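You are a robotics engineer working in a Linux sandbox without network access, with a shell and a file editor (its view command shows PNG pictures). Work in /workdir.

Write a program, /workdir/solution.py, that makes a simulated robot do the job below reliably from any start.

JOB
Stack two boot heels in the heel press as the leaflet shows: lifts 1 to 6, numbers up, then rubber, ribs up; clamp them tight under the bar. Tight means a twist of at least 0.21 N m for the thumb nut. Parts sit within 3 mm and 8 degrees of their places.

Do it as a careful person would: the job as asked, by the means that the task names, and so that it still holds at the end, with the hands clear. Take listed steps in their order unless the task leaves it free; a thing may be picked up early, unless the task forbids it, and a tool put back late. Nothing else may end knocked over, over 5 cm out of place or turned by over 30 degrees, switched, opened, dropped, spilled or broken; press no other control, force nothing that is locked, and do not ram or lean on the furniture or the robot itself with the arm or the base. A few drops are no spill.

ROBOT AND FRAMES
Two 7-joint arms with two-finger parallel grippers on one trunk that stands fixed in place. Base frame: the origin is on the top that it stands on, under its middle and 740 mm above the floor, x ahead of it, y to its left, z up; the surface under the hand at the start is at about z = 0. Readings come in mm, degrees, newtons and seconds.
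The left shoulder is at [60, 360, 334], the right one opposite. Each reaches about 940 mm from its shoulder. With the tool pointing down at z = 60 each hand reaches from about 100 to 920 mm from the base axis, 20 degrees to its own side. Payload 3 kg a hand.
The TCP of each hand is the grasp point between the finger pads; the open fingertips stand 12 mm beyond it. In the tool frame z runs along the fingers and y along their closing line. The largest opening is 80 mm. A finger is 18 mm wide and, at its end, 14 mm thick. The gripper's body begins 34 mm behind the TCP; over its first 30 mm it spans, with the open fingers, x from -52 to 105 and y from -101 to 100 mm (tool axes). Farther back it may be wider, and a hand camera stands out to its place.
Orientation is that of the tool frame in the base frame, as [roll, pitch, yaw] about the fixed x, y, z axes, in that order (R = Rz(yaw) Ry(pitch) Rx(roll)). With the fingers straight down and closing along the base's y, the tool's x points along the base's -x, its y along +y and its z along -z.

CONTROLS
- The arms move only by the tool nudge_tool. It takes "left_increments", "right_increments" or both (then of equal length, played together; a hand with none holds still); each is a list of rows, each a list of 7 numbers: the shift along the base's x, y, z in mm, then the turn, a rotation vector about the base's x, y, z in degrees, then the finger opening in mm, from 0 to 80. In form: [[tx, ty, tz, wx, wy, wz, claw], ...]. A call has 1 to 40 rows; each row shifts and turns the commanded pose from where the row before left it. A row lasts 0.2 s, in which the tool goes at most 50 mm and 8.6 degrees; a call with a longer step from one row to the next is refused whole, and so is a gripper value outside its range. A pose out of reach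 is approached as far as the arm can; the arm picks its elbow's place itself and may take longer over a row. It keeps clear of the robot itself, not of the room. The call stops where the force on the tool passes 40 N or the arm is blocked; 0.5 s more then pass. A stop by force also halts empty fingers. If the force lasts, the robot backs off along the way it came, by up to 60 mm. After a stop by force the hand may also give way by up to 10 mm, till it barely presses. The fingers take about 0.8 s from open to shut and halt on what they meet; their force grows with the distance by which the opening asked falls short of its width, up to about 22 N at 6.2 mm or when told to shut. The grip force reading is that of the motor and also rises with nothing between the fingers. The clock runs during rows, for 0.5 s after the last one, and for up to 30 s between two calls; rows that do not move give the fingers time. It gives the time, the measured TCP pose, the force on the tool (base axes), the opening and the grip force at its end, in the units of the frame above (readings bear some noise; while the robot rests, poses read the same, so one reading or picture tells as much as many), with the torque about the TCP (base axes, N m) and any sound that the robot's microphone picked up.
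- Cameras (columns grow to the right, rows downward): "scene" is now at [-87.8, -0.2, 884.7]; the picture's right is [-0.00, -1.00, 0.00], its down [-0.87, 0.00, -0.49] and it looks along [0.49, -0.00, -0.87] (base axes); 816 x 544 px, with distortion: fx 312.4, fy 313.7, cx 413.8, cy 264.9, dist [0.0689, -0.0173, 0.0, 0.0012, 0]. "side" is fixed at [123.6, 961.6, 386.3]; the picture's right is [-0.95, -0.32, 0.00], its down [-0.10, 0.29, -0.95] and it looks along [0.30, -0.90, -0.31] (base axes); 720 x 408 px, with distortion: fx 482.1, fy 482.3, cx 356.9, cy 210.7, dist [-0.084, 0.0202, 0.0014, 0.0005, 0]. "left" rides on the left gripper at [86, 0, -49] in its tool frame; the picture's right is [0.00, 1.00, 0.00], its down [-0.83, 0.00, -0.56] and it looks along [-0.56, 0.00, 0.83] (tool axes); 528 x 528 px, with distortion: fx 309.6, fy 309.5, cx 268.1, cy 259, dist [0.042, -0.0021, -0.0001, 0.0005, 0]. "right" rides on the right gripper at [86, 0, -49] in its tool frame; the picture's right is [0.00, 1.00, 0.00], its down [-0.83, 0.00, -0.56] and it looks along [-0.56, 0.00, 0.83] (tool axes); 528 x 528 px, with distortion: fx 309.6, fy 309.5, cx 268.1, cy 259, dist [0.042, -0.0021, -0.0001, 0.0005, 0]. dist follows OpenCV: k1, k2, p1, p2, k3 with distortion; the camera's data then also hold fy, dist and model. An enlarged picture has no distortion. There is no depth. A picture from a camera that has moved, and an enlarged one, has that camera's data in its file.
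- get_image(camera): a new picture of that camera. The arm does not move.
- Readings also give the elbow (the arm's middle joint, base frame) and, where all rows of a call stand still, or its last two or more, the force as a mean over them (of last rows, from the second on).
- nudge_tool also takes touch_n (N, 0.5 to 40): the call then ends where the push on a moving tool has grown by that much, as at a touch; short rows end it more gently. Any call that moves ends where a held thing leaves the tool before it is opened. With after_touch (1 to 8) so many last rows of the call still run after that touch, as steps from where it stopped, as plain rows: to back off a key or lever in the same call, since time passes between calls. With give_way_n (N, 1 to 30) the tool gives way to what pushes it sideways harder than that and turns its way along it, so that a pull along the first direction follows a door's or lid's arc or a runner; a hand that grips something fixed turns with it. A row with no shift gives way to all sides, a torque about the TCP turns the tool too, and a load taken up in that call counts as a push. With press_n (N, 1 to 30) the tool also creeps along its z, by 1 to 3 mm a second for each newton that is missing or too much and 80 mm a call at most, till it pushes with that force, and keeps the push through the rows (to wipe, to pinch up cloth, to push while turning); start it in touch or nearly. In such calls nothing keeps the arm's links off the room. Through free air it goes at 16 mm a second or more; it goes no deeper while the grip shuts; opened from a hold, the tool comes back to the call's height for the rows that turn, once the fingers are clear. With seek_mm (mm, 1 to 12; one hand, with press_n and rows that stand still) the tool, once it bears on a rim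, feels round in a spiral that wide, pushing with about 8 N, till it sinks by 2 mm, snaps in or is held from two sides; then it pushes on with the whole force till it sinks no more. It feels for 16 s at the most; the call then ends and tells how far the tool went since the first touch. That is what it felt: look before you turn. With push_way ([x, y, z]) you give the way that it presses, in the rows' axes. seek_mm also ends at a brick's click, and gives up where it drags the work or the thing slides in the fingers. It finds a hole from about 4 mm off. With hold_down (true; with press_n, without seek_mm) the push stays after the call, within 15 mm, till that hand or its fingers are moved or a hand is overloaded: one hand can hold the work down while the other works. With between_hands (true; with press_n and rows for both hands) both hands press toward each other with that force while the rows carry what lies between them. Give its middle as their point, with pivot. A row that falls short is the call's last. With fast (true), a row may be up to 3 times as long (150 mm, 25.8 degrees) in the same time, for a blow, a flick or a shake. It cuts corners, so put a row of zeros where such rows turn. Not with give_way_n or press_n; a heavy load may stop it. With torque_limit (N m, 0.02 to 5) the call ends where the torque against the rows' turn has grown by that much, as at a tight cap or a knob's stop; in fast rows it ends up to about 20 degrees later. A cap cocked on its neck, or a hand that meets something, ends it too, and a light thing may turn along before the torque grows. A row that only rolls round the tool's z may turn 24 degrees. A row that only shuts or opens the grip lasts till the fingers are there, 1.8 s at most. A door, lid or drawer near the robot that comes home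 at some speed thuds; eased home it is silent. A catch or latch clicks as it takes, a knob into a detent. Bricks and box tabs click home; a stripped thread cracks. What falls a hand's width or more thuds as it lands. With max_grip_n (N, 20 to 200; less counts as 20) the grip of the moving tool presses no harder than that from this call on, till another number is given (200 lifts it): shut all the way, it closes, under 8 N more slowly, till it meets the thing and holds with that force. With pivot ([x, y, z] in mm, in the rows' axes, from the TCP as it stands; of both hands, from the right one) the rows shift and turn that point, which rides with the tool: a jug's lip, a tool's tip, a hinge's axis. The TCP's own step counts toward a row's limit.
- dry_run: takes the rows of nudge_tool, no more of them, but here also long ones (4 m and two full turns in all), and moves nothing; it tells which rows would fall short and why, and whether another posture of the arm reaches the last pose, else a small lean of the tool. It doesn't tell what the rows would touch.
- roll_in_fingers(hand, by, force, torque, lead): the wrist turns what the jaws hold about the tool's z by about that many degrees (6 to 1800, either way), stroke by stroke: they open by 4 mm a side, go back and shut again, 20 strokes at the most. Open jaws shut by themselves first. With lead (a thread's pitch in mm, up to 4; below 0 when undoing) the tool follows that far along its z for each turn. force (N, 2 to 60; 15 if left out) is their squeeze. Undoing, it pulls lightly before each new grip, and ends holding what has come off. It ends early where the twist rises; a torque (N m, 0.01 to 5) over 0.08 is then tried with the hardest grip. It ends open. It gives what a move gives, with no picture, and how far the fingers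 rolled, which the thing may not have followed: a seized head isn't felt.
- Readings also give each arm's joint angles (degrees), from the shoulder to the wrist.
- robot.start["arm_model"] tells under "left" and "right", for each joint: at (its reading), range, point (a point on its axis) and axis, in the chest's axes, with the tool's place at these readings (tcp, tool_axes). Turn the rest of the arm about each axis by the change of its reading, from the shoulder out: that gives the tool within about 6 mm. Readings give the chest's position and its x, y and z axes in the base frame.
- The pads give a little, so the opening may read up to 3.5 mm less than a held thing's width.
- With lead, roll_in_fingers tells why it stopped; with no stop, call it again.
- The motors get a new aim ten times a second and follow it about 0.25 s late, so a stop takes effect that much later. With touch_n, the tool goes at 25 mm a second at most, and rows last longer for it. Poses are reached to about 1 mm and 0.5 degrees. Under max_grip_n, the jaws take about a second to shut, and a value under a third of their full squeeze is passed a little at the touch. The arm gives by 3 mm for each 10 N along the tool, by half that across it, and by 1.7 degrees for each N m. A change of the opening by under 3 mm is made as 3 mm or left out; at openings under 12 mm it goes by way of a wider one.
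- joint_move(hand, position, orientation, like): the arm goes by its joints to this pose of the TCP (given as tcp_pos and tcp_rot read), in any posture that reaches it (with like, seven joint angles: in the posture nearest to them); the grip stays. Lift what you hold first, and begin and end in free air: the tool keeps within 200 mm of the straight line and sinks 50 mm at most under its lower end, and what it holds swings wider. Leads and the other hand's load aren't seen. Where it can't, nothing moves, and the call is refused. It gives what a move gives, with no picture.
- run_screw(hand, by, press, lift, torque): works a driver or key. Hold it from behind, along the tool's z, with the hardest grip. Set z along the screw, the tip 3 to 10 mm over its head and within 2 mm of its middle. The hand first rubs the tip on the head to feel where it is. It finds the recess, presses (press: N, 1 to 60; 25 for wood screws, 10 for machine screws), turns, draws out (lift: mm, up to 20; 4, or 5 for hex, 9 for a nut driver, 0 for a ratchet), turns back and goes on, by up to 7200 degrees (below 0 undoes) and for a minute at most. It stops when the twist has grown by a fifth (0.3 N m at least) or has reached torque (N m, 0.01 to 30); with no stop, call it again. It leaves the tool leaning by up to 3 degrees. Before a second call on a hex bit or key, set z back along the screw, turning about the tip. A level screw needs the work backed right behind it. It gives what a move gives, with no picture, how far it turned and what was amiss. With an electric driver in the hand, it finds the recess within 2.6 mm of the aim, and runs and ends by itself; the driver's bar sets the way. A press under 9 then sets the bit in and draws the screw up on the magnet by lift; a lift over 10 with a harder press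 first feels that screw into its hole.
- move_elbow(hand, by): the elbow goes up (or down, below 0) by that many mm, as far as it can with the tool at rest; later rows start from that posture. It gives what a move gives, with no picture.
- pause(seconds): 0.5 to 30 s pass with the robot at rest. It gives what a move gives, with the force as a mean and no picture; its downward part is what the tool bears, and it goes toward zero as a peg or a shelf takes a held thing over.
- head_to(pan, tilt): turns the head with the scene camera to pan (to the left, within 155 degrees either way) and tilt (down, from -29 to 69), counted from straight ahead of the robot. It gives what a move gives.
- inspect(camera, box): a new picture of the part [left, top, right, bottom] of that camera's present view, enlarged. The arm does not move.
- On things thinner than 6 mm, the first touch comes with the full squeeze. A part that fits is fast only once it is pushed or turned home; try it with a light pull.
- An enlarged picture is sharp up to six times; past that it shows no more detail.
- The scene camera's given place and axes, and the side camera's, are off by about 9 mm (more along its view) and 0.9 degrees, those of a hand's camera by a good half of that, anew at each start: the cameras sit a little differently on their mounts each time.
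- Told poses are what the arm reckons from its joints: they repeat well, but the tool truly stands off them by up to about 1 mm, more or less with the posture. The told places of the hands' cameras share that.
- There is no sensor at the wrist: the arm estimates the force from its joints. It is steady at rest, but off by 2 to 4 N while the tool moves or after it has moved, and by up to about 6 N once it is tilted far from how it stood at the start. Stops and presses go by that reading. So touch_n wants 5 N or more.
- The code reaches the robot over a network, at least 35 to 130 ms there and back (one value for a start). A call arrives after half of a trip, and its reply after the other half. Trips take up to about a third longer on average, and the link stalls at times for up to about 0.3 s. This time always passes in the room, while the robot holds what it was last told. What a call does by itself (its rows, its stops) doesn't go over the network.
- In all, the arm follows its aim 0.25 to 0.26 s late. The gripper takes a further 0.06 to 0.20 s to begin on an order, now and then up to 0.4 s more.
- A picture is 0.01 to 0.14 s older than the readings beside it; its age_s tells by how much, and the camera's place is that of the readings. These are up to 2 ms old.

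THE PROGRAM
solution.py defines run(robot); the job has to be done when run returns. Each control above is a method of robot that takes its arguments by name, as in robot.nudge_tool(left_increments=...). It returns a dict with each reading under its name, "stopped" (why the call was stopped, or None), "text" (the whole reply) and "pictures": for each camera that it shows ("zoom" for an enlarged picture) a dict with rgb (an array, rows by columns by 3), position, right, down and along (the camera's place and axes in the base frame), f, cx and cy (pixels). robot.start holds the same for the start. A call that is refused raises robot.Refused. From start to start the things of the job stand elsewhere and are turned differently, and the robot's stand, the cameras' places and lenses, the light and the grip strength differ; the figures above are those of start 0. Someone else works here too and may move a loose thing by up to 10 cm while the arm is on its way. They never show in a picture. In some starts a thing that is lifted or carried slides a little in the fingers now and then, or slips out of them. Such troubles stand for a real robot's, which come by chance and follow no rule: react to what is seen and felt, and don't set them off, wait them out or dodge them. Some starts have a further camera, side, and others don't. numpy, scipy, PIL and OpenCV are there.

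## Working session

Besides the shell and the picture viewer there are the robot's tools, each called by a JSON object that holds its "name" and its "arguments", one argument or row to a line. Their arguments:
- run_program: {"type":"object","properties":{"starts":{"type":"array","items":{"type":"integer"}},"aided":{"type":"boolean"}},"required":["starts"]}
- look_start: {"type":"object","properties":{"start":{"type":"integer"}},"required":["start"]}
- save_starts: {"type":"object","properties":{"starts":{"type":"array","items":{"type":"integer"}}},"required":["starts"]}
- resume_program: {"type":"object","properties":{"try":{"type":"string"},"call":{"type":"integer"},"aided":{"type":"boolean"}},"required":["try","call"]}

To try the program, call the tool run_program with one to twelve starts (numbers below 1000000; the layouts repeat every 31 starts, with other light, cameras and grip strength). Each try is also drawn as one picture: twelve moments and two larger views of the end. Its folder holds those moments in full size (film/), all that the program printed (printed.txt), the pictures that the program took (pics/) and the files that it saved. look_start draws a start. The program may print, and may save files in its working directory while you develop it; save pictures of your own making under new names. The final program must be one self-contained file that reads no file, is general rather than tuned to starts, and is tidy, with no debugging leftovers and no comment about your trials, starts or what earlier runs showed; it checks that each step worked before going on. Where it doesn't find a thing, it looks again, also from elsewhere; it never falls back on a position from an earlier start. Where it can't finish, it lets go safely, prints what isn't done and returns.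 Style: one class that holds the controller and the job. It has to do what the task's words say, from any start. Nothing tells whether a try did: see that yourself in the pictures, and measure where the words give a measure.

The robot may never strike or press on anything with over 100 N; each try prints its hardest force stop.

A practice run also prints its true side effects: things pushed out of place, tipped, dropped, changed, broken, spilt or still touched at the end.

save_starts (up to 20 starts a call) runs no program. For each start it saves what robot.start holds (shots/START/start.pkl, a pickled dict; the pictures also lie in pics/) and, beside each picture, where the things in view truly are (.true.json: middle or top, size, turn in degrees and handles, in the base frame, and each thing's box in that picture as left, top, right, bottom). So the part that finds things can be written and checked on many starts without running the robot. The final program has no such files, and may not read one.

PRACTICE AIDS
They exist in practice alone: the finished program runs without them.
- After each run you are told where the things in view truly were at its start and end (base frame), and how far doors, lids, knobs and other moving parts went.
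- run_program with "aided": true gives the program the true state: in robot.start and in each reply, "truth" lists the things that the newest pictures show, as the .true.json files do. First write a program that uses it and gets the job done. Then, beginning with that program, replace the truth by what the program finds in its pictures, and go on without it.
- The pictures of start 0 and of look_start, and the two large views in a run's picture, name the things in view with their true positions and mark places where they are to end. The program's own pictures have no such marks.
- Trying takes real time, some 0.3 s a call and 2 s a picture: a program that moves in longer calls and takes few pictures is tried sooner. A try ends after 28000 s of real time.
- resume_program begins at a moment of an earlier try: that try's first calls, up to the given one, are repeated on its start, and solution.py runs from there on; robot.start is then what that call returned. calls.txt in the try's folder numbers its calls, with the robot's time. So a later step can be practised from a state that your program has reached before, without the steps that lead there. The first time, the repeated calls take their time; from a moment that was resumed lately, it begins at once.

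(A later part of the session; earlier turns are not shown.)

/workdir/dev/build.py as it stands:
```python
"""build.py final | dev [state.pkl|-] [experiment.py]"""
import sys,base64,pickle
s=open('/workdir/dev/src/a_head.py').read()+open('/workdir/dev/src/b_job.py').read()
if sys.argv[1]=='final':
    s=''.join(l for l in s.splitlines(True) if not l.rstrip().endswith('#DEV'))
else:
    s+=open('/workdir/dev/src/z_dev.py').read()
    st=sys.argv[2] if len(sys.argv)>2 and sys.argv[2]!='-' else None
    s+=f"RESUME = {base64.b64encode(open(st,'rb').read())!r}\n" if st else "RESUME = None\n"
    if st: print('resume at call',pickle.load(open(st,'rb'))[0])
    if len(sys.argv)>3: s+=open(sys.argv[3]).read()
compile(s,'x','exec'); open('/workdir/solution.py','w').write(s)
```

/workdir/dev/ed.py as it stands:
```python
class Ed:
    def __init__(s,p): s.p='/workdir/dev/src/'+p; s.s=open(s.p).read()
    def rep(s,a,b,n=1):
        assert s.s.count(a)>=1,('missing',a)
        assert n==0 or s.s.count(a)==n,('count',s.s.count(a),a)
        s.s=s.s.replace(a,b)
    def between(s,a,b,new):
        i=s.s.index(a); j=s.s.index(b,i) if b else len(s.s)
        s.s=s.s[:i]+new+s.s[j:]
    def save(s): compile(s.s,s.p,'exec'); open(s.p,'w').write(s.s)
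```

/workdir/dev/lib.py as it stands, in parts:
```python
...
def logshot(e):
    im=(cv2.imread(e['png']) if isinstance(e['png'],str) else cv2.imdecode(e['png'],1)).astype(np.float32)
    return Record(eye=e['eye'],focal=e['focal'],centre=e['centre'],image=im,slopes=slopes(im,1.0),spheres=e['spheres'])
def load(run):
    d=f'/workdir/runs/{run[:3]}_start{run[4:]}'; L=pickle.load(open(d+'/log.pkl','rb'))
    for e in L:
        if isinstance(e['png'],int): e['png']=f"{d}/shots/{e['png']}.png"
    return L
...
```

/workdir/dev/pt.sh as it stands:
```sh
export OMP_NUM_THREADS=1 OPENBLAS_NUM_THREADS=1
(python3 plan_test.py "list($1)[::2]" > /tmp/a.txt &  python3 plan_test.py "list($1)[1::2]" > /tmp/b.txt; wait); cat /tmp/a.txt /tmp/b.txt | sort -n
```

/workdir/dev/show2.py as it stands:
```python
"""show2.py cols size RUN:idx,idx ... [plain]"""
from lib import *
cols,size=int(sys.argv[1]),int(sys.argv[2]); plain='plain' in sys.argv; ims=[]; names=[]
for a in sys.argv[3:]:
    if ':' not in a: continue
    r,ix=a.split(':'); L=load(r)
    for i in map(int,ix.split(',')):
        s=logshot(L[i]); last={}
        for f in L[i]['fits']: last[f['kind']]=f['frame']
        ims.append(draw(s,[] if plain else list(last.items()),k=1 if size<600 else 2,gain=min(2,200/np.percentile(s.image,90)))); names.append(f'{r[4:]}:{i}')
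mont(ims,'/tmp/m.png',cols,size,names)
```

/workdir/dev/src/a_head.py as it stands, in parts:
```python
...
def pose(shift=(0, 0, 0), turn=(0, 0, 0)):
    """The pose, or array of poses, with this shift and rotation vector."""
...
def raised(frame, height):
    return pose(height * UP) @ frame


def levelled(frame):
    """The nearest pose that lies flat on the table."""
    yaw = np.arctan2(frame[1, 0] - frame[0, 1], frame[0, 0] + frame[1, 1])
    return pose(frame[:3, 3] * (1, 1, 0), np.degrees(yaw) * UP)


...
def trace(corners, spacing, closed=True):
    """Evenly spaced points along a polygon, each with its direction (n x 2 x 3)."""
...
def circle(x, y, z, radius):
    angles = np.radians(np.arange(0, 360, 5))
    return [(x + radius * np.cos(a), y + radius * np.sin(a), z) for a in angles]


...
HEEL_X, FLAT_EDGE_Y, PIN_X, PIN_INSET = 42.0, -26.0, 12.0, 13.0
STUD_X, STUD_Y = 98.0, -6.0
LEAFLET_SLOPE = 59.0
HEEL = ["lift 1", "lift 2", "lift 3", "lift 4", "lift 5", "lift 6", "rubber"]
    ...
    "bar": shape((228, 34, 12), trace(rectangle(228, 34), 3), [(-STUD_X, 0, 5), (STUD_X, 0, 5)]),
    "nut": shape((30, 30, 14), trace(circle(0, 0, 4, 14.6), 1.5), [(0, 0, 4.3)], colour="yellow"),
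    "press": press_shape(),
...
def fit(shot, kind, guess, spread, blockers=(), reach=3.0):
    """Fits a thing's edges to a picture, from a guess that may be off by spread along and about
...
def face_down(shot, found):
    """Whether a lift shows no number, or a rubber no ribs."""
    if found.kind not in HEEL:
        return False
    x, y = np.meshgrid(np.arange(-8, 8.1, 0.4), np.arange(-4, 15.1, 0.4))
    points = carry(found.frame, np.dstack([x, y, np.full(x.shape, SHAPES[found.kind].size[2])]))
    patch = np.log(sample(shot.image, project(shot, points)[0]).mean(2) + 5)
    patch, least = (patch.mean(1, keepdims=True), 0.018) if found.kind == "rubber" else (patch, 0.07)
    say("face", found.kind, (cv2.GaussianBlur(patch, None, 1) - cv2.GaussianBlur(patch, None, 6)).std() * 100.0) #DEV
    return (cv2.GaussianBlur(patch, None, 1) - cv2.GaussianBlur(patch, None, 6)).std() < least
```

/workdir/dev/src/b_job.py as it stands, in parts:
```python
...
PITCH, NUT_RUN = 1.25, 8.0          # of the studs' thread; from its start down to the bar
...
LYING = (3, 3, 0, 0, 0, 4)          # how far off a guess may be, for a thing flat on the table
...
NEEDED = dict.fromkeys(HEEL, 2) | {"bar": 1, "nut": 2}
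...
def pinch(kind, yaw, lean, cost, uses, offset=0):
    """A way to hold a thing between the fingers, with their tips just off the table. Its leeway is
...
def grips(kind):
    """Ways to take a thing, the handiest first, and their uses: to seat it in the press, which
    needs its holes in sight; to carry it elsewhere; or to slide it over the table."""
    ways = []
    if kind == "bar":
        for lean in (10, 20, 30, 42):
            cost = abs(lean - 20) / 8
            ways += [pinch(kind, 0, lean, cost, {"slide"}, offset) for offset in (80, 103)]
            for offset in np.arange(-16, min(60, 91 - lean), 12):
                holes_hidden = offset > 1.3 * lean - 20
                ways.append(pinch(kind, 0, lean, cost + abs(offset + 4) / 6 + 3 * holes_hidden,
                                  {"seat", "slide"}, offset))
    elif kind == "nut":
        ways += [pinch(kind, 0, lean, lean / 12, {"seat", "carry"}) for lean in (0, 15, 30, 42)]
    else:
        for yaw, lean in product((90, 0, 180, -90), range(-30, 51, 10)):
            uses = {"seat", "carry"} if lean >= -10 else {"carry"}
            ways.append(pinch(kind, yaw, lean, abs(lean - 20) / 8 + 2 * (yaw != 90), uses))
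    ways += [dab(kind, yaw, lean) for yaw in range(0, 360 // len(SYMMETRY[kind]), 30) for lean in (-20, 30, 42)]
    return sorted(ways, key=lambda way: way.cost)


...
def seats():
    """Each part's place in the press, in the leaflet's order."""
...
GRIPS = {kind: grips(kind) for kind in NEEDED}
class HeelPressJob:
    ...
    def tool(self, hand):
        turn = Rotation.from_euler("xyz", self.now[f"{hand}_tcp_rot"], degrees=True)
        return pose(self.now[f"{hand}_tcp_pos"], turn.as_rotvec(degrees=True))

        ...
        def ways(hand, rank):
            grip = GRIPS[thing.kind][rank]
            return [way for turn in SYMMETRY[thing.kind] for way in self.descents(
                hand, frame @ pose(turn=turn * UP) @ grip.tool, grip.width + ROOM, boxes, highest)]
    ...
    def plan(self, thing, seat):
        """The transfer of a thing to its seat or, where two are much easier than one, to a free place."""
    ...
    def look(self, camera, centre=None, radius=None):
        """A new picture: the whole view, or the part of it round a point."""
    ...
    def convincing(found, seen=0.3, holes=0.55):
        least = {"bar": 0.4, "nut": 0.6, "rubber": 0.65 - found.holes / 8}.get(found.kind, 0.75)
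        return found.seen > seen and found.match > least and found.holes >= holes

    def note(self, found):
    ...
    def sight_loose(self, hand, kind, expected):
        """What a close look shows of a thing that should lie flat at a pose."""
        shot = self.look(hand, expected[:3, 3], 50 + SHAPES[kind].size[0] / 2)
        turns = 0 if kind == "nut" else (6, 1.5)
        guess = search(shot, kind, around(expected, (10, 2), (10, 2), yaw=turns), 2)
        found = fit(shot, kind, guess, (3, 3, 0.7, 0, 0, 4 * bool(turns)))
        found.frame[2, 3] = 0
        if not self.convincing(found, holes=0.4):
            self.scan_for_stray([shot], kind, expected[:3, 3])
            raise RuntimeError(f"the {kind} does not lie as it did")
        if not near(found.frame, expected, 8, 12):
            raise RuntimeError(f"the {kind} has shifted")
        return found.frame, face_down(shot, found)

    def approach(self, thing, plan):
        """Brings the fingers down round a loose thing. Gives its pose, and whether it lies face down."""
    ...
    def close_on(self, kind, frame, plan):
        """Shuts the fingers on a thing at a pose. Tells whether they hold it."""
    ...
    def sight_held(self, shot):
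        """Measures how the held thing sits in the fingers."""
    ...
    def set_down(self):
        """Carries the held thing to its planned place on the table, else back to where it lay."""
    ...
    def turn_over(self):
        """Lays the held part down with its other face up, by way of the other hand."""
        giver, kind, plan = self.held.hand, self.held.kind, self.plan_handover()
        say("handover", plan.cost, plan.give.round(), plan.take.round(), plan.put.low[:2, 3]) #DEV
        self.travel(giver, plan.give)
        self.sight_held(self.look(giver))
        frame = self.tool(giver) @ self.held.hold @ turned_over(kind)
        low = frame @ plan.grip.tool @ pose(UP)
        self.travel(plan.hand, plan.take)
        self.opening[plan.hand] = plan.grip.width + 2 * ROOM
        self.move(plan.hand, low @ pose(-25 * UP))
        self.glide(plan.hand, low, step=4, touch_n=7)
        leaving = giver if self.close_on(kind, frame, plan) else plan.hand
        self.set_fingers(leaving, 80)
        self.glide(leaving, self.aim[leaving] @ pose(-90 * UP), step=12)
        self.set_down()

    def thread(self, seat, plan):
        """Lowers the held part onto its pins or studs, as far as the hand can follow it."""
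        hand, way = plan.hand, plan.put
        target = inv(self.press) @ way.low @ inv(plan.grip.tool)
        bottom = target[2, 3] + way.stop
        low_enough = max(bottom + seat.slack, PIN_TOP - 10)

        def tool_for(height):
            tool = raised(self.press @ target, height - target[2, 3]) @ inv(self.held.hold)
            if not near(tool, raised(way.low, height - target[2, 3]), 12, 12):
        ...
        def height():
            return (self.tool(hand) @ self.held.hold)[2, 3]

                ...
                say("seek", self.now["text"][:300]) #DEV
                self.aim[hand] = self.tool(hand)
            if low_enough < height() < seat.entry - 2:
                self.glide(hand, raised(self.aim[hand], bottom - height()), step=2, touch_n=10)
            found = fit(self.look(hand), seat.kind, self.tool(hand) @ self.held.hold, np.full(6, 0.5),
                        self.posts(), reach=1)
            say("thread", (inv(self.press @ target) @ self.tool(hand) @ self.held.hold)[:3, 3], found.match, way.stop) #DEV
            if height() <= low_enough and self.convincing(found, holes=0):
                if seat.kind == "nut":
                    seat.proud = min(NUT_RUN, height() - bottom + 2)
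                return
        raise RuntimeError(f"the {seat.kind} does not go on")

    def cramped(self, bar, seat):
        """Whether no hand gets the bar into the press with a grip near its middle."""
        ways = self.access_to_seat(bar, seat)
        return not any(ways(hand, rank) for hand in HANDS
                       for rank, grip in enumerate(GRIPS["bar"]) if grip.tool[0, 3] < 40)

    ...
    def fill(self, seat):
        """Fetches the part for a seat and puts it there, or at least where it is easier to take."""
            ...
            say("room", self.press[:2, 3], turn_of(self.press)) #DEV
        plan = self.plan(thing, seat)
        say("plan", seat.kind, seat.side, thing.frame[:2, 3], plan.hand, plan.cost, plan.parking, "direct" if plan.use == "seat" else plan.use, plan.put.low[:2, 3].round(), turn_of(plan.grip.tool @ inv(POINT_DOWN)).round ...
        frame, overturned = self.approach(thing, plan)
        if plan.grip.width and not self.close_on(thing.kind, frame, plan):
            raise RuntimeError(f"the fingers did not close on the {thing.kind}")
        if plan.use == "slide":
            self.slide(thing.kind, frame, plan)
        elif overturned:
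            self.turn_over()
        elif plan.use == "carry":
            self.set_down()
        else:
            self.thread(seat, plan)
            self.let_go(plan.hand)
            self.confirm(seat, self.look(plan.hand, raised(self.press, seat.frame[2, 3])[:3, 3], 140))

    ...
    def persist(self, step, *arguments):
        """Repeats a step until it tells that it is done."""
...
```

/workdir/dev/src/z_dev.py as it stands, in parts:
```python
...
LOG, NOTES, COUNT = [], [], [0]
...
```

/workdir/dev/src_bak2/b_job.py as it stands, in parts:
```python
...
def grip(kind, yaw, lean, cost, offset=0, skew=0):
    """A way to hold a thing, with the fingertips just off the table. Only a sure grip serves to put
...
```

{"name": "resume_program", "arguments": {
  "try": "042_start0",
  "call": 79
}}

```text
start 0: the program ran to its end; ended at 199 s after 23 calls; force stops 0; side effects: none; picture: runs/044_start0/film.png
truly, at the start (base frame, mm): heel press middle [232.0, 97.0, 44.0], turned -98.0 degrees; heel lift middle [211.0, 397.0, 4.0], turned -77.0 degrees; heel lift middle [426.0, -219.0, 4.0], turned -65.0 degrees; heel lift middle [197.0, -75.0, 4.0], turned -110.0 degrees; heel lift middle [335.0, 277.0, 4.0], turned -100.0 degrees; heel lift middle [238.0, -172.0, 4.0], turned -104.0 degrees; heel lift middle [428.0, 360.0, 4.0], turned -75.0 degrees; heel lift middle [315.0, -86.0, 4.0], turned -101.0 degrees; heel lift middle [223.0, 281.0, 4.0], turned -90.0 degrees; heel lift middle [461.0, -7.0, 4.0], turned -114.0 degrees; heel lift middle [318.0, 409.0, 4.0], turned -97.0 degrees; heel lift middle [465.0, 262.0, 4.0], turned -106.0 degrees; heel lift middle [413.0, -136.0, 4.0], turned -79.0 degrees; rubber top piece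 middle [444.0, 185.0, 3.0], turned -88.0 degrees; rubber top piece middle [314.0, -169.0, 3.0], turned -101.0 degrees; clamp bar middle [356.0, 109.0, 6.0], turned -78.0 degrees
truly, at the end (base frame, mm): heel press middle [232.0, 97.0, 44.0], turned -98.0 degrees; heel lift middle [211.0, 397.0, 4.0], turned -77.0 degrees; heel lift middle [426.0, -219.0, 4.0], turned -65.0 degrees; heel lift middle [197.0, -75.0, 4.0], turned -110.0 degrees; heel lift middle [335.0, 277.0, 4.0], turned -100.0 degrees; heel lift middle [238.0, -172.0, 4.0], turned -104.0 degrees; heel lift middle [428.0, 360.0, 4.0], turned -75.0 degrees; heel lift middle [315.0, -86.0, 4.0], turned -101.0 degrees; heel lift middle [223.0, 281.0, 4.0], turned -90.0 degrees; heel lift middle [461.0, -7.0, 4.0], turned -114.0 degrees; heel lift middle [318.0, 409.0, 4.0], turned -97.0 degrees; heel lift middle [465.0, 262.0, 4.0], turned -106.0 degrees; heel lift middle [413.0, -136.0, 4.0], turned -79.0 degrees; rubber top piece middle [444.0, 185.0, 3.0], turned -88.0 degrees; rubber top piece middle [314.0, -169.0, 3.0], turned -101.0 degrees; clamp bar middle [377.0, 76.0, 6.0], turned -78.0 degrees
True seat pic 1
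False 2.321995023700751
Traceback (most recent call last):
  File "solution.py", line 1803, in run
    (EXPERIMENT or HeelPressJob.run)(job)
    ~~~~~~~~~~~~~~~~~~~~~~~~~~~~~~~~^^^^^
  File "solution.py", line 1819, in EXPERIMENT
    job.screw(seat,3.0); print(np.round(seat.twists,2), 'pic',len(LOG))
    ~~~~~~~~~^^^^^^^^^^
  File "solution.py", line 1644, in screw
    start = pose(self.nut_offset(hand, seat, start)) @ start
                 ~~~~~~~~~~~~~~~^^^^^^^^^^^^^^^^^^^
  File "solution.py", line 1603, in nut_offset
    raise RuntimeError("the nut is not on its stud")
RuntimeError: the nut is not on its stud

calls 104 pictures 7 real 25 cpu 6 MB 135
```

```bash
cd /workdir/dev; grep -E "fit#.* nut|thread|nudge" ../runs/044_start0/notes.txt | cut -c1-150 | tail -16; python3 show2.py 4 260 044_0:2,3,4,6 plain
```

```text
[88]     nudge r t180 [ 368.8 -162.2  135.6] q [ 31  -2   2 152  -2  44  -5]  F [ 0.6  0.7 -0.8] w 29.10 
[90]     nudge r t182 [213.5   1.3 133.1] q [ 47   3  19 147   0  45   4]  F [ 0.  -1.6  0.4] w 29.10 
[91]   fit#1 nut at [212.3   1.1 117.5] d [-0.7  1.2 -0.2 -0.   0.   0. ] seen 0.92 match 0.93 holes 0.71
[91]   fit#1 nut at [212.4   1.4 117.1] d [ 0.3  0.  -0.4  0.2 -0.1  0. ] seen 0.93 match 0.93 holes 0.71
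[91]   fit#1 nut at [213.4   3.9 114.2] d [-1.3  1.   1.5 -1.2  0.3  0. ] seen 0.93 match 0.79 holes 0.36
[92]     nudge r t184 [213.1   1.  114.8] q [ 47   6  19 148  -1  42   5]  F [ 0.2 -0.2  0.4] w 29.10 
[93]   fit#2 nut at [212.2   1.1  99.1] d [ 0.4 -0.1 -0.1 -0.   0.   0. ] seen 0.93 match 0.96 holes 0.71
[94]     nudge r t185 [213.2   0.9 108.6] q [ 47   7  19 148  -2  41   5]  F [ 1.9 -0.6  1.1] w 29.10 
[95]     nudge r t188 [213.2   0.9  89. ] q [ 47  10  18 147  -3  38   6]  F [-0.5 -0.6 -0.9] w 29.10 
[96]   fit#3 nut at [212.3   1.   73.1] d [ 0.   0.  -0.2 -0.  -0.1  0. ] seen 0.87 match 0.96 holes 0.00
[96] thread [-0.16  0.14  0.32] 0.96 0.00
[97]     nudge r t190 [213.2   0.9  89. ] q [ 47  10  18 147  -3  38   6]  F [-0.4 -0.5 -0.4] w 36.10 
[98]     nudge r t192 [213.1   0.9 134.7] q [ 47   2  20 147   1  45   4]  F [ 0.  -1.2  0.1] w 36.10 
[99]   fit#4 nut at [212.2   2.2  75.4] d [-0.6 -0.7  0.1  0.5 -0.5 -0. ] seen 1.00 match 0.20 holes 0.36
[101]     nudge r t198 [212.7   1.7 134. ] q [ 67  -3   0 158   0  25 -76]  F [ 2.2  0.5 -0.6] w 36.10 
[104]   fit#6 nut at [218.5   9.   75.2] d [-0.8 -0.1 -0.1 -0.  -0.  -0. ] seen 1.00 match 0.23 holes 0.36
```

View /tmp/m.png

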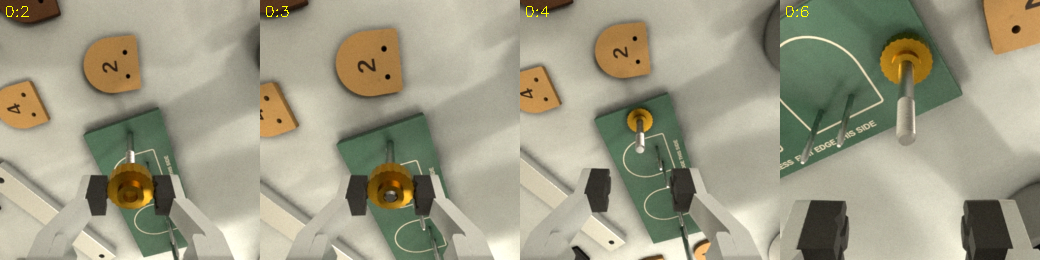

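```bash
cd /workdir/runs; cat 02[5-9]_*/notes.txt 03*/notes.txt 04[01]*/notes.txt 2>/dev/null | grep -A1 "fit#.* nut at" | grep "\] thread" | sed 's/.*thread \[//; s/\].*//' | awk '{printf "%.1f\n",$3}' | sort -n | tr '\n' ' '; echo; cat 03*/notes.txt 04[01]*/notes.txt | grep -A2 "plan nut" >/dev/null; python3 - <<'E'
import glob,re,numpy as np
H=[]
for d in glob.glob('/workdir/runs/03[3-9]_*')+glob.glob('/workdir/runs/04[01]_*'):
    try: t=open(d+'/notes.txt').read()
    except Exception: continue
    for m in re.finditer(r'plan nut.*\n(?:(?!.*fit#).*\n)*.*fit#\d+ nut .*match (\S+) holes (\S+)',t): H.append((float(m[1]),float(m[2])))
H=np.array(H); print(len(H),np.sort(H[:,0])[:8],np.sort(H[:,1])[:8])
E
```

```text
4.3 4.4 4.5 5.9 6.3 6.3 6.3 6.5 6.5 6.7 6.7 6.9 7.1 7.2 7.2 7.2 7.3 7.4 7.4 7.5 7.5 7.5 7.5 7.5 7.6 7.6 7.7 7.7 7.8 7.8 7.8 7.8 7.9 7.9 8.0 8.0 8.0 8.1 8.2 8.2 8.2 8.3 11.4 12.1 12.4 12.6 12.7 12.8 12.9 12.9 13.0 13.6 14.0 14.2 14.2 14.8 14.8 15.3 15.6 15.7 15.7 15.9 15.9 16.1 16.3 16.6 
49 [0.72 0.85 0.87 0.9  0.93 0.93 0.95 0.95] [0.92 1.   1.   1.   1.   1.   1.   1.  ]
```

```bash
cd /workdir/dev; cat > p3.py <<'E'
from ed import Ed
e=Ed('a_head.py')
e.rep('''STUD_X, STUD_Y = 98.0, -6.0
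''','''STUD_X, STUD_Y, NUT_HUB = 98.0, -6.0, 4.0
''')
e.rep('trace(circle(0, 0, 4, 14.6), 1.5)','trace(circle(0, 0, NUT_HUB, 14.6), 1.5)')
e.rep('''    """Whether a lift shows no number, or a rubber no ribs."""
    if found.kind not in HEEL:
        return False
''','''    """Whether a lift shows no number, a rubber no ribs, or a nut no hole level with its rim."""
    if found.kind not in HEEL:
        return found.kind == "nut" and found.holes < 0.7
''')
e.save()
e=Ed('b_job.py')
e.rep('''for lean in (0, 15, 30, 42)]
''','''for lean in (0, 15, 30, 42)]
        ways.append(pinch(kind, 90, 15, 9, {"carry"}))
''')
e.rep('''        return found.seen > seen and found.match > least and found.holes >= holes
''','''        upturned_nut = found.kind == "nut" and found.match > 0.85
        return found.seen > seen and found.match > least and (found.holes >= holes or upturned_nut)
''')
e.rep('''        found.frame[2, 3] = 0
''','''        if kind == "nut" and face_down(shot, found):
            found = fit(shot, kind, raised(levelled(found.frame), -NUT_HUB), LYING)
        found.frame[2, 3] = 0
''')
e.rep('''        self.sight_held(self.look(giver))
''','''        if kind in HEEL:
            self.sight_held(self.look(giver))
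''')
e.rep('''        """Lowers the held part onto its pins or studs, as far as the hand can follow it."""''','''        """Lowers the held part onto its pins or studs, as far as the hand can follow it. Tells whether
        it is the right way up: an upturned nut slides over the thread."""''')
e.rep('''                if seat.kind == "nut":
                    seat.proud = min(NUT_RUN, height() - bottom + 2)
                return
''','''                if seat.kind == "nut":
                    seat.proud = min(NUT_RUN, height() - bottom + 2)
                return seat.kind != "nut" or seat.proud > 4.3
''')
e.rep('''        elif overturned:
            self.turn_over()
        elif plan.use == "carry":
            self.set_down()
        else:
            self.thread(seat, plan)
''','''        elif plan.use == "carry" and not overturned:
            self.set_down()
        elif overturned or not self.thread(seat, plan):
            self.turn_over()
        else:
''')
e.save()
E
python3 p3.py; cat > e19.py <<'E'
def EXPERIMENT(job):
    seat=job.seats[-2]; job.loose=[t for t in job.loose if t.kind!='nut' or t.frame[1,3]<0]; NEEDED['nut']=1
    job.seats=[seat]+job.seats[:-2]
    real=job.turn_over; n=[0]
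    def turn():
        real(); n[0]+=1; print('turned',n,len(LOG))
    job.turn_over=turn
    # first: seen by its hole
    job.fill(seat); print('after 1',seat.filled)
    # upturn it again, then take it with a near-plumb view
    nut=[t for t in job.loose if t.kind=='nut'][-1]; plan=job.plan(nut,seat); frame,o=job.approach(nut,plan); print('overturned',o); job.close_on('nut',frame,plan); job.turn_over()
    for g in GRIPS['nut']:
        if g.width and abs(g.tool[2,0])<.4 and 'seat' in g.uses: g.uses={'carry'}
    job.persist(job.build,1); print('filled',seat.filled,seat.proud)
E
python3 build.py dev ../runs/042_start0/state_00.pkl e19.py
```

```text
resume at call 81
```

{"name": "resume_program", "arguments": {
  "try": "042_start0",
  "call": 79
}}

```text
start 0: the program ran to its end; ended at 567 s after 189 calls; force stops 0; side effects: none; picture: runs/045_start0/film.png
truly, at the start (base frame, mm): heel press middle [232.0, 97.0, 44.0], turned -98.0 degrees; heel lift middle [211.0, 397.0, 4.0], turned -77.0 degrees; heel lift middle [426.0, -219.0, 4.0], turned -65.0 degrees; heel lift middle [197.0, -75.0, 4.0], turned -110.0 degrees; heel lift middle [335.0, 277.0, 4.0], turned -100.0 degrees; heel lift middle [238.0, -172.0, 4.0], turned -104.0 degrees; heel lift middle [428.0, 360.0, 4.0], turned -75.0 degrees; heel lift middle [315.0, -86.0, 4.0], turned -101.0 degrees; heel lift middle [223.0, 281.0, 4.0], turned -90.0 degrees; heel lift middle [461.0, -7.0, 4.0], turned -114.0 degrees; heel lift middle [318.0, 409.0, 4.0], turned -97.0 degrees; heel lift middle [465.0, 262.0, 4.0], turned -106.0 degrees; heel lift middle [413.0, -136.0, 4.0], turned -79.0 degrees; rubber top piece middle [444.0, 185.0, 3.0], turned -88.0 degrees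; rubber top piece middle [314.0, -169.0, 3.0], turned -101.0 degrees; clamp bar middle [356.0, 109.0, 6.0], turned -78.0 degrees
truly, at the end (base frame, mm): heel press middle [232.0, 97.0, 44.0], turned -98.0 degrees; heel lift middle [211.0, 397.0, 4.0], turned -77.0 degrees; heel lift middle [426.0, -219.0, 4.0], turned -65.0 degrees; heel lift middle [197.0, -75.0, 4.0], turned -110.0 degrees; heel lift middle [335.0, 277.0, 4.0], turned -100.0 degrees; heel lift middle [238.0, -172.0, 4.0], turned -104.0 degrees; heel lift middle [428.0, 360.0, 4.0], turned -75.0 degrees; heel lift middle [315.0, -86.0, 4.0], turned -101.0 degrees; heel lift middle [223.0, 281.0, 4.0], turned -90.0 degrees; heel lift middle [461.0, -7.0, 4.0], turned -114.0 degrees; heel lift middle [318.0, 409.0, 4.0], turned -97.0 degrees; heel lift middle [465.0, 262.0, 4.0], turned -106.0 degrees; heel lift middle [413.0, -136.0, 4.0], turned -79.0 degrees; rubber top piece middle [444.0, 185.0, 3.0], turned -88.0 degrees; rubber top piece middle [314.0, -169.0, 3.0], turned -101.0 degrees; clamp bar middle [377.0, 76.0, 6.0], turned -78.0 degrees
turned [1] 2
after 1 False
overturned False
turned [2] 4
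Trying again: the nut does not lie as it did.
Trying again: the nut does not lie as it did.
Trying again: the nut does not lie as it did.
Trying again: the nut does not lie as it did.
Trying again: the nut does not lie as it did.
turned [3] 56
filled True 8.0
placed 1
calls 270 pictures 61 real 340 cpu 118 MB 262
```

```bash
cd /workdir/dev; grep -E "fit#.* nut|TROUBLE|plan|thread|stray" ../runs/045_start0/notes.txt | cut -c1-150 | grep -v "nut at \[ *4[0-9][0-9]" | sed -n '1,16p;$p'; echo ...;  grep -E "fit#.* nut|TROUBLE|plan|thread|stray" ../runs/045_start0/notes.txt | cut -c1-150 | tail -22
```

```text
[81] plan nut 1 [ 368.83 -162.53] right 1.26 0 direct [213.   1.] [ 0. 15.  0.] [0. 0.]
[84]   fit#0 nut at [ 367.5 -163.    -1. ] d [ 0.7  0.5 -1.  -0.   0.   0. ] seen 1.00 match 0.52 holes 0.23
[84]   fit#0 nut at [ 368.4 -162.2   -4. ] d [ 1.2  0.  -0.   0.   0.   0.2] seen 1.00 match 0.93 holes 0.23
[105]   fit#1 nut at [ 319.4 -222.7   -0. ] d [-0.6  0.1 -0.  -0.  -0.  -0.1] seen 1.00 match 0.90 holes 0.92
[108]   fit#2 nut at [ 320.4 -222.4   -0.1] d [-0.2  1.  -0.1 -0.  -0.   0. ] seen 1.00 match 0.95 holes 1.00
[127]   fit#3 nut at [ 369.3 -173.    -0. ] d [-0.7 -0.2 -0.   0.  -0.   0.1] seen 1.00 match 0.84 holes 0.69
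[127] plan nut 1 [ 369.3  -173.01] right 2.56 0 direct [213.   1.] [ 0. 30.  0.] [0. 0.]
[130]   fit#4 nut at [ 370.2 -172.6   -0.3] d [ 0.9  0.4 -0.3 -0.  -0.  -0. ] seen 1.00 match 0.48 holes 0.92
[130] stray nut 1.64@[ 371. -172.   -5.] 0.84@[ 355. -164.   63.] 1.32@[ 371. -178.    3.] 1.56@[ 372. -174.   -1.]
[130]   fit#4 nut at [ 371.1 -172.    -5.4] d [ 0.  -0.2  0.   0.3 -0.1 -0. ] seen 1.00 match 1.00 holes 0.31
[130] TROUBLE the nut does not lie as it did
[143]   fit#6 nut at [ 368.5 -170.2   -0. ] d [-1.5 -0.1 -0.  -0.  -0.   0.2] seen 1.00 match 1.00 holes 0.00
[143]   fit#9 nut at [ 368.4 -170.2   -0. ] d [-1.6 -0.  -0.  -0.  -0.   0. ] seen 1.00 match 1.00 holes 0.08
[143]   fit#12 nut at [ 368.4 -170.2   -0. ] d [-0.9  0.8 -0.  -0.  -0.   0.1] seen 1.00 match 1.00 holes 0.15
[147]   fit#13 nut at [ 370.6 -173.3   -0. ] d [-0.7 -0.3 -0.   0.   0.  -0. ] seen 1.00 match 1.00 holes 1.00
[147] plan nut 1 [ 370.63 -173.29] left 2.60 0 direct [213.   1.] [ 0. 30.  0.] [0. 0.]
[270]   fit#60 nut at [212.7   1.4  80.6] d [ 0.6 -0.2 -0.4  0.4  0.8  0. ] seen 1.00 match 0.89 holes 1.00
...
[207]   fit#43 nut at [ 370.5 -173.4   -0. ] d [-0.1 -0.2 -0.   0.   0.   0.1] seen 1.00 match 0.98 holes 1.00
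[207] plan nut 1 [ 370.49 -173.41] left 3.07 0 direct [215.   1.] [ 0. 30.  0.] [0. 0.]
[210]   fit#44 nut at [ 370.7 -173.8   -0.3] d [-0.1 -0.5 -0.3 -0.  -0.  -0. ] seen 1.00 match 0.44 holes 1.00
[210] stray nut 1.32@[ 373. -173.    2.] 1.50@[ 372. -173.   -3.] 0.90@[ 370. -168.   29.] 0.21@[ 434. -131.   10.]
[210]   fit#44 nut at [ 371.4 -173.2   -4.1] d [ 0.1  0.2 -0.8  0.1  0.1 -0. ] seen 1.00 match 1.00 holes 0.31
[210] TROUBLE the nut does not lie as it did
[223]   fit#46 nut at [ 368.4 -170.2   -0. ] d [-1.6  0.8 -0.  -0.  -0.   0.2] seen 1.00 match 1.00 holes 0.00
[223]   fit#49 nut at [ 368.4 -170.2   -0. ] d [-1.6  0.8 -0.  -0.  -0.  -0.1] seen 1.00 match 1.00 holes 0.00
[223]   fit#50 nut at [497.7 146.9  -0. ] d [-0.3 -0.  -0.   0.  -0.  -0. ] seen 1.00 match 0.97 holes 1.00
[223]   fit#52 nut at [ 368.4 -170.2   -0. ] d [-0.1  1.2 -0.  -0.  -0.   0.2] seen 1.00 match 0.98 holes 0.08
[227]   fit#53 nut at [ 370.6 -173.4   -0. ] d [ 0.1 -0.  -0.   0.   0.  -0. ] seen 1.00 match 0.98 holes 1.00
[227] plan nut 1 [ 370.64 -173.43] left 3.19 0 direct [215.   1.] [ 0. 30.  0.] [0. 0.]
[231]   fit#54 nut at [ 371.7 -172.7   -0.7] d [ 0.9 -0.7 -0.7  0.   0.  -0. ] seen 1.00 match 0.46 holes 0.62
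[231]   fit#54 nut at [ 371.4 -172.6   -4. ] d [ 0.4 -0.2 -0.  -0.  -0.   0. ] seen 1.00 match 0.92 holes 0.38
[252]   fit#55 nut at [ 369.4 -173.4   -0. ] d [-0.6 -0.3 -0.   0.  -0.   0. ] seen 1.00 match 0.87 holes 1.00
[252] plan nut 1 [ 369.41 -173.36] right 2.52 0 direct [215.   1.] [ 0. 30.  0.] [0. 0.]
[255]   fit#56 nut at [ 369.9 -173.2   -0.1] d [ 0.5 -0.  -0.1 -0.  -0.   0. ] seen 1.00 match 0.95 holes 1.00
[262]   fit#57 nut at [214.2   0.4 118. ] d [ 0.1  0.1 -0.   0.  -0.  -0. ] seen 0.95 match 0.97 holes 1.00
[264]   fit#58 nut at [213.    1.3  98.8] d [-0.2  0.3 -0.1  0.  -0.   0. ] seen 0.93 match 0.95 holes 0.92
[267]   fit#59 nut at [212.7   1.1  80.7] d [ 0.  -0.  -0.1 -0.  -0.1 -0. ] seen 0.93 match 0.96 holes 0.85
[267] thread [-0.77 -0.13  7.8 ] 0.96 0.00
[270]   fit#60 nut at [212.7   1.4  80.6] d [ 0.6 -0.2 -0.4  0.4  0.8  0. ] seen 1.00 match 0.89 holes 1.00
```

```bash
cd /workdir/dev; cat > nt.py <<'E'
from lib import *
R=[]
for d in sorted(glob.glob('/workdir/runs/03[3-9]_*')+glob.glob('/workdir/runs/04[0-35]_*')):
    run=d.split('/')[-1].replace('_start','_')
    try: L=load(run)
    except Exception: continue
    for i,e in enumerate(L):
        for f in e['fits']:
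            if f['kind']=='nut' and tuple(f['spread'])[:3]==(3,3,.7) and f['seen']>.5:
                s=logshot(e); a=fit(s,'nut',f['guess'],f['spread']); b=fit(s,'nut',raised(levelled(a.frame),-4),LYING)
                R.append((b.match-a.match,run,i,a.match,a.holes,b.match,b.holes))
R.sort(reverse=True)
for r in R[:18]: print(r[1],r[2],np.round(r[3:],2))
print(len(R))
E
python3 nt.py
```

```text
0
045_0 44 [0.44 1.   0.92 0.46]
045_0 54 [0.46 0.62 0.92 0.38]
045_0 4 [0.48 0.92 0.89 0.62]
045_0 0 [0.52 0.23 0.93 0.23]
045_0 34 [0.46 1.   0.87 0.46]
045_0 14 [0.52 1.   0.92 0.46]
045_0 24 [0.49 1.   0.87 0.46]
043_0 0 [0.62 0.31 0.97 0.23]
037_34 165 [0.85 1.   0.72 1.  ]
045_0 56 [0.95 1.   0.75 1.  ]
037_61 134 [0.87 1.   0.62 1.  ]
035_15 33 [0.97 1.   0.7  1.  ]
034_17 158 [0.97 1.   0.62 1.  ]
037_55 119 [0.95 1.   0.59 1.  ]
041_33 206 [0.98 1.   0.61 1.  ]
041_0 250 [0.98 1.   0.61 1.  ]
041_33 180 [0.9  1.   0.49 0.85]
035_17 39 [0.98 1.   0.57 1.  ]
59
```

```bash
cd /workdir/dev; cat > p4.py <<'E'
from ed import Ed
e=Ed('a_head.py')
e.rep('''    """Whether a lift shows no number, a rubber no ribs, or a nut no hole level with its rim."""
    if found.kind not in HEEL:
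        return found.kind == "nut" and found.holes < 0.7
''','''    """Whether a lift shows no number, or a rubber no ribs."""
    if found.kind not in HEEL:
        return False
''')
e.save()
e=Ed('b_job.py')
e.rep('''        if kind == "nut" and face_down(shot, found):
            found = fit(shot, kind, raised(levelled(found.frame), -NUT_HUB), LYING)
        found.frame[2, 3] = 0
''','''        found.frame[2, 3] = 0
        if kind == "nut":
            hub_up = fit(shot, kind, raised(found.frame, -NUT_HUB), LYING)
            if hub_up.match > max(0.75, found.match + 0.1):
                return levelled(hub_up.frame), True
''')
e.rep('''        """What a close look shows of a thing that should lie flat at a pose."""''','''        """The pose of a thing that should lie flat at a place, seen from close by, and whether it
        lies face down."""''')
e.save()
E
python3 p4.py; python3 build.py dev - ; time bash pt.sh "[5,10,11,12,13,14,15,17,19,24,27,30]" | cut -c1-250
```

```text
0
0
5 [226 108] v10 v13 r2 r11*>r2 r2 r2 l2 l2 l2 r8>r2 r1>l2 l3 l2 r4 l2 l2 r1@-4 r2 r0 Sr120/5 Sr120/2 | 0/57 26s
10 [244 401] v9 v4 l2>r2 l9 r6 l5 r2 l1>l4 r2 l9*>l5 l1>r2 l5 l1>r2 l3>l4 r2 l2>l4 r3@103>l11@-4 r14 l6 Sr80/6 Sl100/8 | 0/83 86s
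11 [198  68] v13 v13 r4 r22*>r2 l14 r4 l4 l4 r2 r11*>r3 r2 r2 r2 r2>r2 l2 l3>r2 r0@80>r1@-4 r3 r0 Sr120/4 Sr120/2 | 0/59 36s
12 [261  97] v13 v13 r4 r13*>l5 r5 l3 l3 l4 l2 r9*>r7 r2 r2 r2 r2 l2 r2 r8*@3>r0@-4 r0 r0 Sr120/2 Sr120/2 | 0/57 31s
13 [246 100] v13 v13 r4 r10*>r2 r2 r2 l2 l2 l2 r3 r2 r2 r2 r2 l2 r2 l1@103>r1@-4 r0 r0 Sr120/2 Sr120/2 | 0/54 22s
14 [220  89] v12 v13 r5 l7 r3 l3 r7 r5 r2 l21*>r6 r2 r2 r2 r1>r2 r2 r8*>r3 r1@-4 r1 r0 Sr120/3 Sr120/2 | 0/56 24s
15 [223 104] v10 v13 r4 r9*>l7 l4 r2 r2 l3 l2 r2 r2 r3 r1>r2 r2 r2 r1 r1@-4 r2 r0 Sr100/4 Sr120/2 | 0/55 22s
17 [221 312] v9 v10 r5 l11 r2 l5 r2 l1>r2 r5 l5 l1>r3 l6 r5 l1>r2 r3 r0>r8 r4@-0>r0@-0>r0@0> r0 r3 Sr100/3 Sl80/9 | 0/73 79s
19 [235 293] v9 v13 r2 l5 r2 l7 r2 l2>r3 r2 l12>r2 r3>r2 l5 r2 l2>r2 r1 l4>r2 r14@44 r0 r3 Sr120/2 Sr100/8 | 0/73 40s
24 [219 299] v9 v10 r2 l10*>l6 r2 l13 r2 l2>r5 r2 l6 l1>r2 l1>r5 r1>r2 l1>r5 r2 l1>r3 r10@32 r0 r4 Sr120/2 Sr20/16 | 0/76 63s
27 [233 309] v9 v12 r2 l8 r2 l10 r3 l1>r5 r2 l12>r4 r1>r2 l1>r4 r2 l2>r3 r2 l2>r3 r9@20 r0 r3 Sr120/2 Sl60/14 | 0/74 42s
30 [238 411] v9 v4 r2 l9 r2 l5 r11>r2 l5 r2 l4>l4 l7 l5 l7 l0>l4 r2 l1>l4 r2@103>l10@-4 l6 l4 Sr80/7 Sl120/7 | 0/71 64s
real	5m46.812s
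user	8m51.260s
sys	0m1.173s
```

```bash
cd /workdir/dev; cat why.py | head -40; grep -h -E "plan bar|room|TROUBLE" ../runs/03[4-5]_start17/notes.txt | cut -c1-160
```

```text
from lib import *
LEAF=pickle.load(open('/workdir/dev/leaf.pkl','rb')); NUTS=pickle.load(open('/workdir/dev/nuts.pkl','rb'))
def setup(n):
    job=HeelPressJob(Fake(n)); T=truth(n); job.press=[f for k,f in T if k=='press'][0]
    job.loose=[Record(kind=k,frame=f) for k,f in T if k not in('press','nut')]
    N=list(NUTS[n]); N+= [N[0]+(55,10,0)]*(2-len(N))
    job.loose+=[Record(kind='nut',frame=pose(p)) for p in N]
    job.leaflet=LEAF[n]
    return job
def gapparts(job,hand,joints):
    self=job
    spheres = np.r_[ARM_SPHERES, HAND_SPHERES[WRIST_SPHERES]]
    centres, links, radii = arm_spheres(hand, joints, spheres), spheres[:, 0], spheres[:, 4]
    near, far = np.nonzero((links[:, None] <= 1) & (links >= 4) | (links[:, None] <= 3) & (links == 7))
    own = norm(centres[:, near] - centres[:, far], axis=2) - radii[near] - radii[far]
    mast = np.hypot(centres[..., 0] + 10, centres[..., 1]) - radii - 45
    apart=np.max([(norm(centres[:, :, None] - other, axis=3) - radii[:, None] - radii).min((1,2)) for other in arm_spheres(OTHER[hand], PARKED, spheres)],0)
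    upper = (links >= 2) & (links < 7)
    room = gaps(self.fixtures() + [box((0, 0, 0), (2000, 2000, 20))], centres[:, upper], radii[upper])
    return np.c_[own.min(1), mast.min(1), apart - 8, room - 10]
def diag(job,hand,tool):
    j=solve_joints(hand,tool)
    if not len(j): return 'noIK'
    G=gapparts(job,hand,j); s=job.strain(hand,j).min(1); i=s.argmin() if s.min()<99 else G.min(1).argmax()
    return f"s{s[i]:.0f} {'omar'[G[i].argmin()]}{G[i].min():.0f}"
if __name__=='__main__':
    n=int(sys.argv[1]); job=setup(n); x,y=map(float,sys.argv[2:4]); print(xyy(job.press),job.leaflet[:3,3])
    th=min(job.loose,key=lambda t:norm(t.frame[:2,3]-(x,y))); print(th.kind,xyy(th.frame))
    seat=[s for s in seats() if s.kind==th.kind and (s.side*(inv(job.press)@th.frame)[0,3]>=0 if th.kind!='nut' else s.side<0)][0]
    for s in seats():
        if s.kind==th.kind: break
        job.placed.append(s); job.loose=[t for t in job.loose if t.kind!=s.kind]
    boxes=job.fixtures()+job.things(th)
    for g in GRIPS[th.kind]:
        t=g.tool; yaw=round(np.degrees(np.arctan2(-t[0,1],t[1,1]))); lean=round(np.degrees(np.arcsin(t[2,0]))); o=f'{yaw:4d}{lean:4d}'
        for sym in SYMMETRY[th.kind][:6:(2 if th.kind=='nut' else 1)]:
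          for nm,F in [x for x in (('pick',th.frame),('put',job.press@seat.frame)) if x[0]==sys.argv[4]]:
            low=F@pose(turn=sym*UP)@g.tool; hs=np.arange(0,CRUISE-low[2,3],3.)
            sl=UP if nm=='put' else low[:3,2]/low[2,2]
            bs=[b for b in boxes if carry(b.frame,b.half[None]*UP)[0,2]>F[2,3]+3]
[76] TROUBLE the lift 1 slipped out of the fingers
[90] TROUBLE the lift 1 is no longer where it lay
[121] TROUBLE the lift 1 slipped out of the fingers
[507] room [227.36 305.17] [  0.     0.   -99.19]
[515] TROUBLE the right hand did not get there (out of reach)
[535] room [230.75 293.16] [  0.     0.   -95.91]
[535] plan bar 0 [342.09 280.24] right 12.67 2 direct [ 0. 20.  0.] [46.  0.]
[539] TROUBLE the bar is no longer where it lay
[550] plan bar 0 [342.05 280.68] right 13.42 2 direct [ 0. 30.  0.] [34.  0.]
[603] TROUBLE joint_move was refused: it found no way there; nothing moved
[1096] TROUBLE the left hand did not get there (out of reach)
[1098] TROUBLE the left hand did not get there (out of reach)
[154] TROUBLE neither hand can bring the rubber to the press
[166] TROUBLE neither hand can bring the rubber to the press
[179] TROUBLE neither hand can bring the lift 6 to the press
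[192] TROUBLE neither hand can bring the lift 6 to the press
```

```bash
cd /workdir/dev; python3 - <<'E'
from ed import Ed
e=Ed('b_job.py')
e.rep('''if grip.tool[0, 3] < 40)''','''if grip.width and grip.tool[0, 3] < 40)''')
e.save()
E
python3 build.py dev - ; time bash pt.sh "[17,19]" | cut -c1-250
```

```text
0
0
17 [221 312] v9 v10 r5 l11 r2 l5 r2 l1>r2 r5 l5 l1>r3 l6 r5 l1>r2 r3 r0>r8 ~~r13@44 r0 r3 Sr120/2 Sr40/11 | 0/68 44s
19 [235 293] v9 v13 r2 l5 r2 l7 r2 l2>r3 r2 l12>r2 r3>r2 l5 r2 l2>r2 r1 l4>r2 ~r9@20 r3 r2 Sr120/2 Sr100/8 | 0/73 32s
real	0m45.041s
user	1m16.229s
sys	0m0.362s
```

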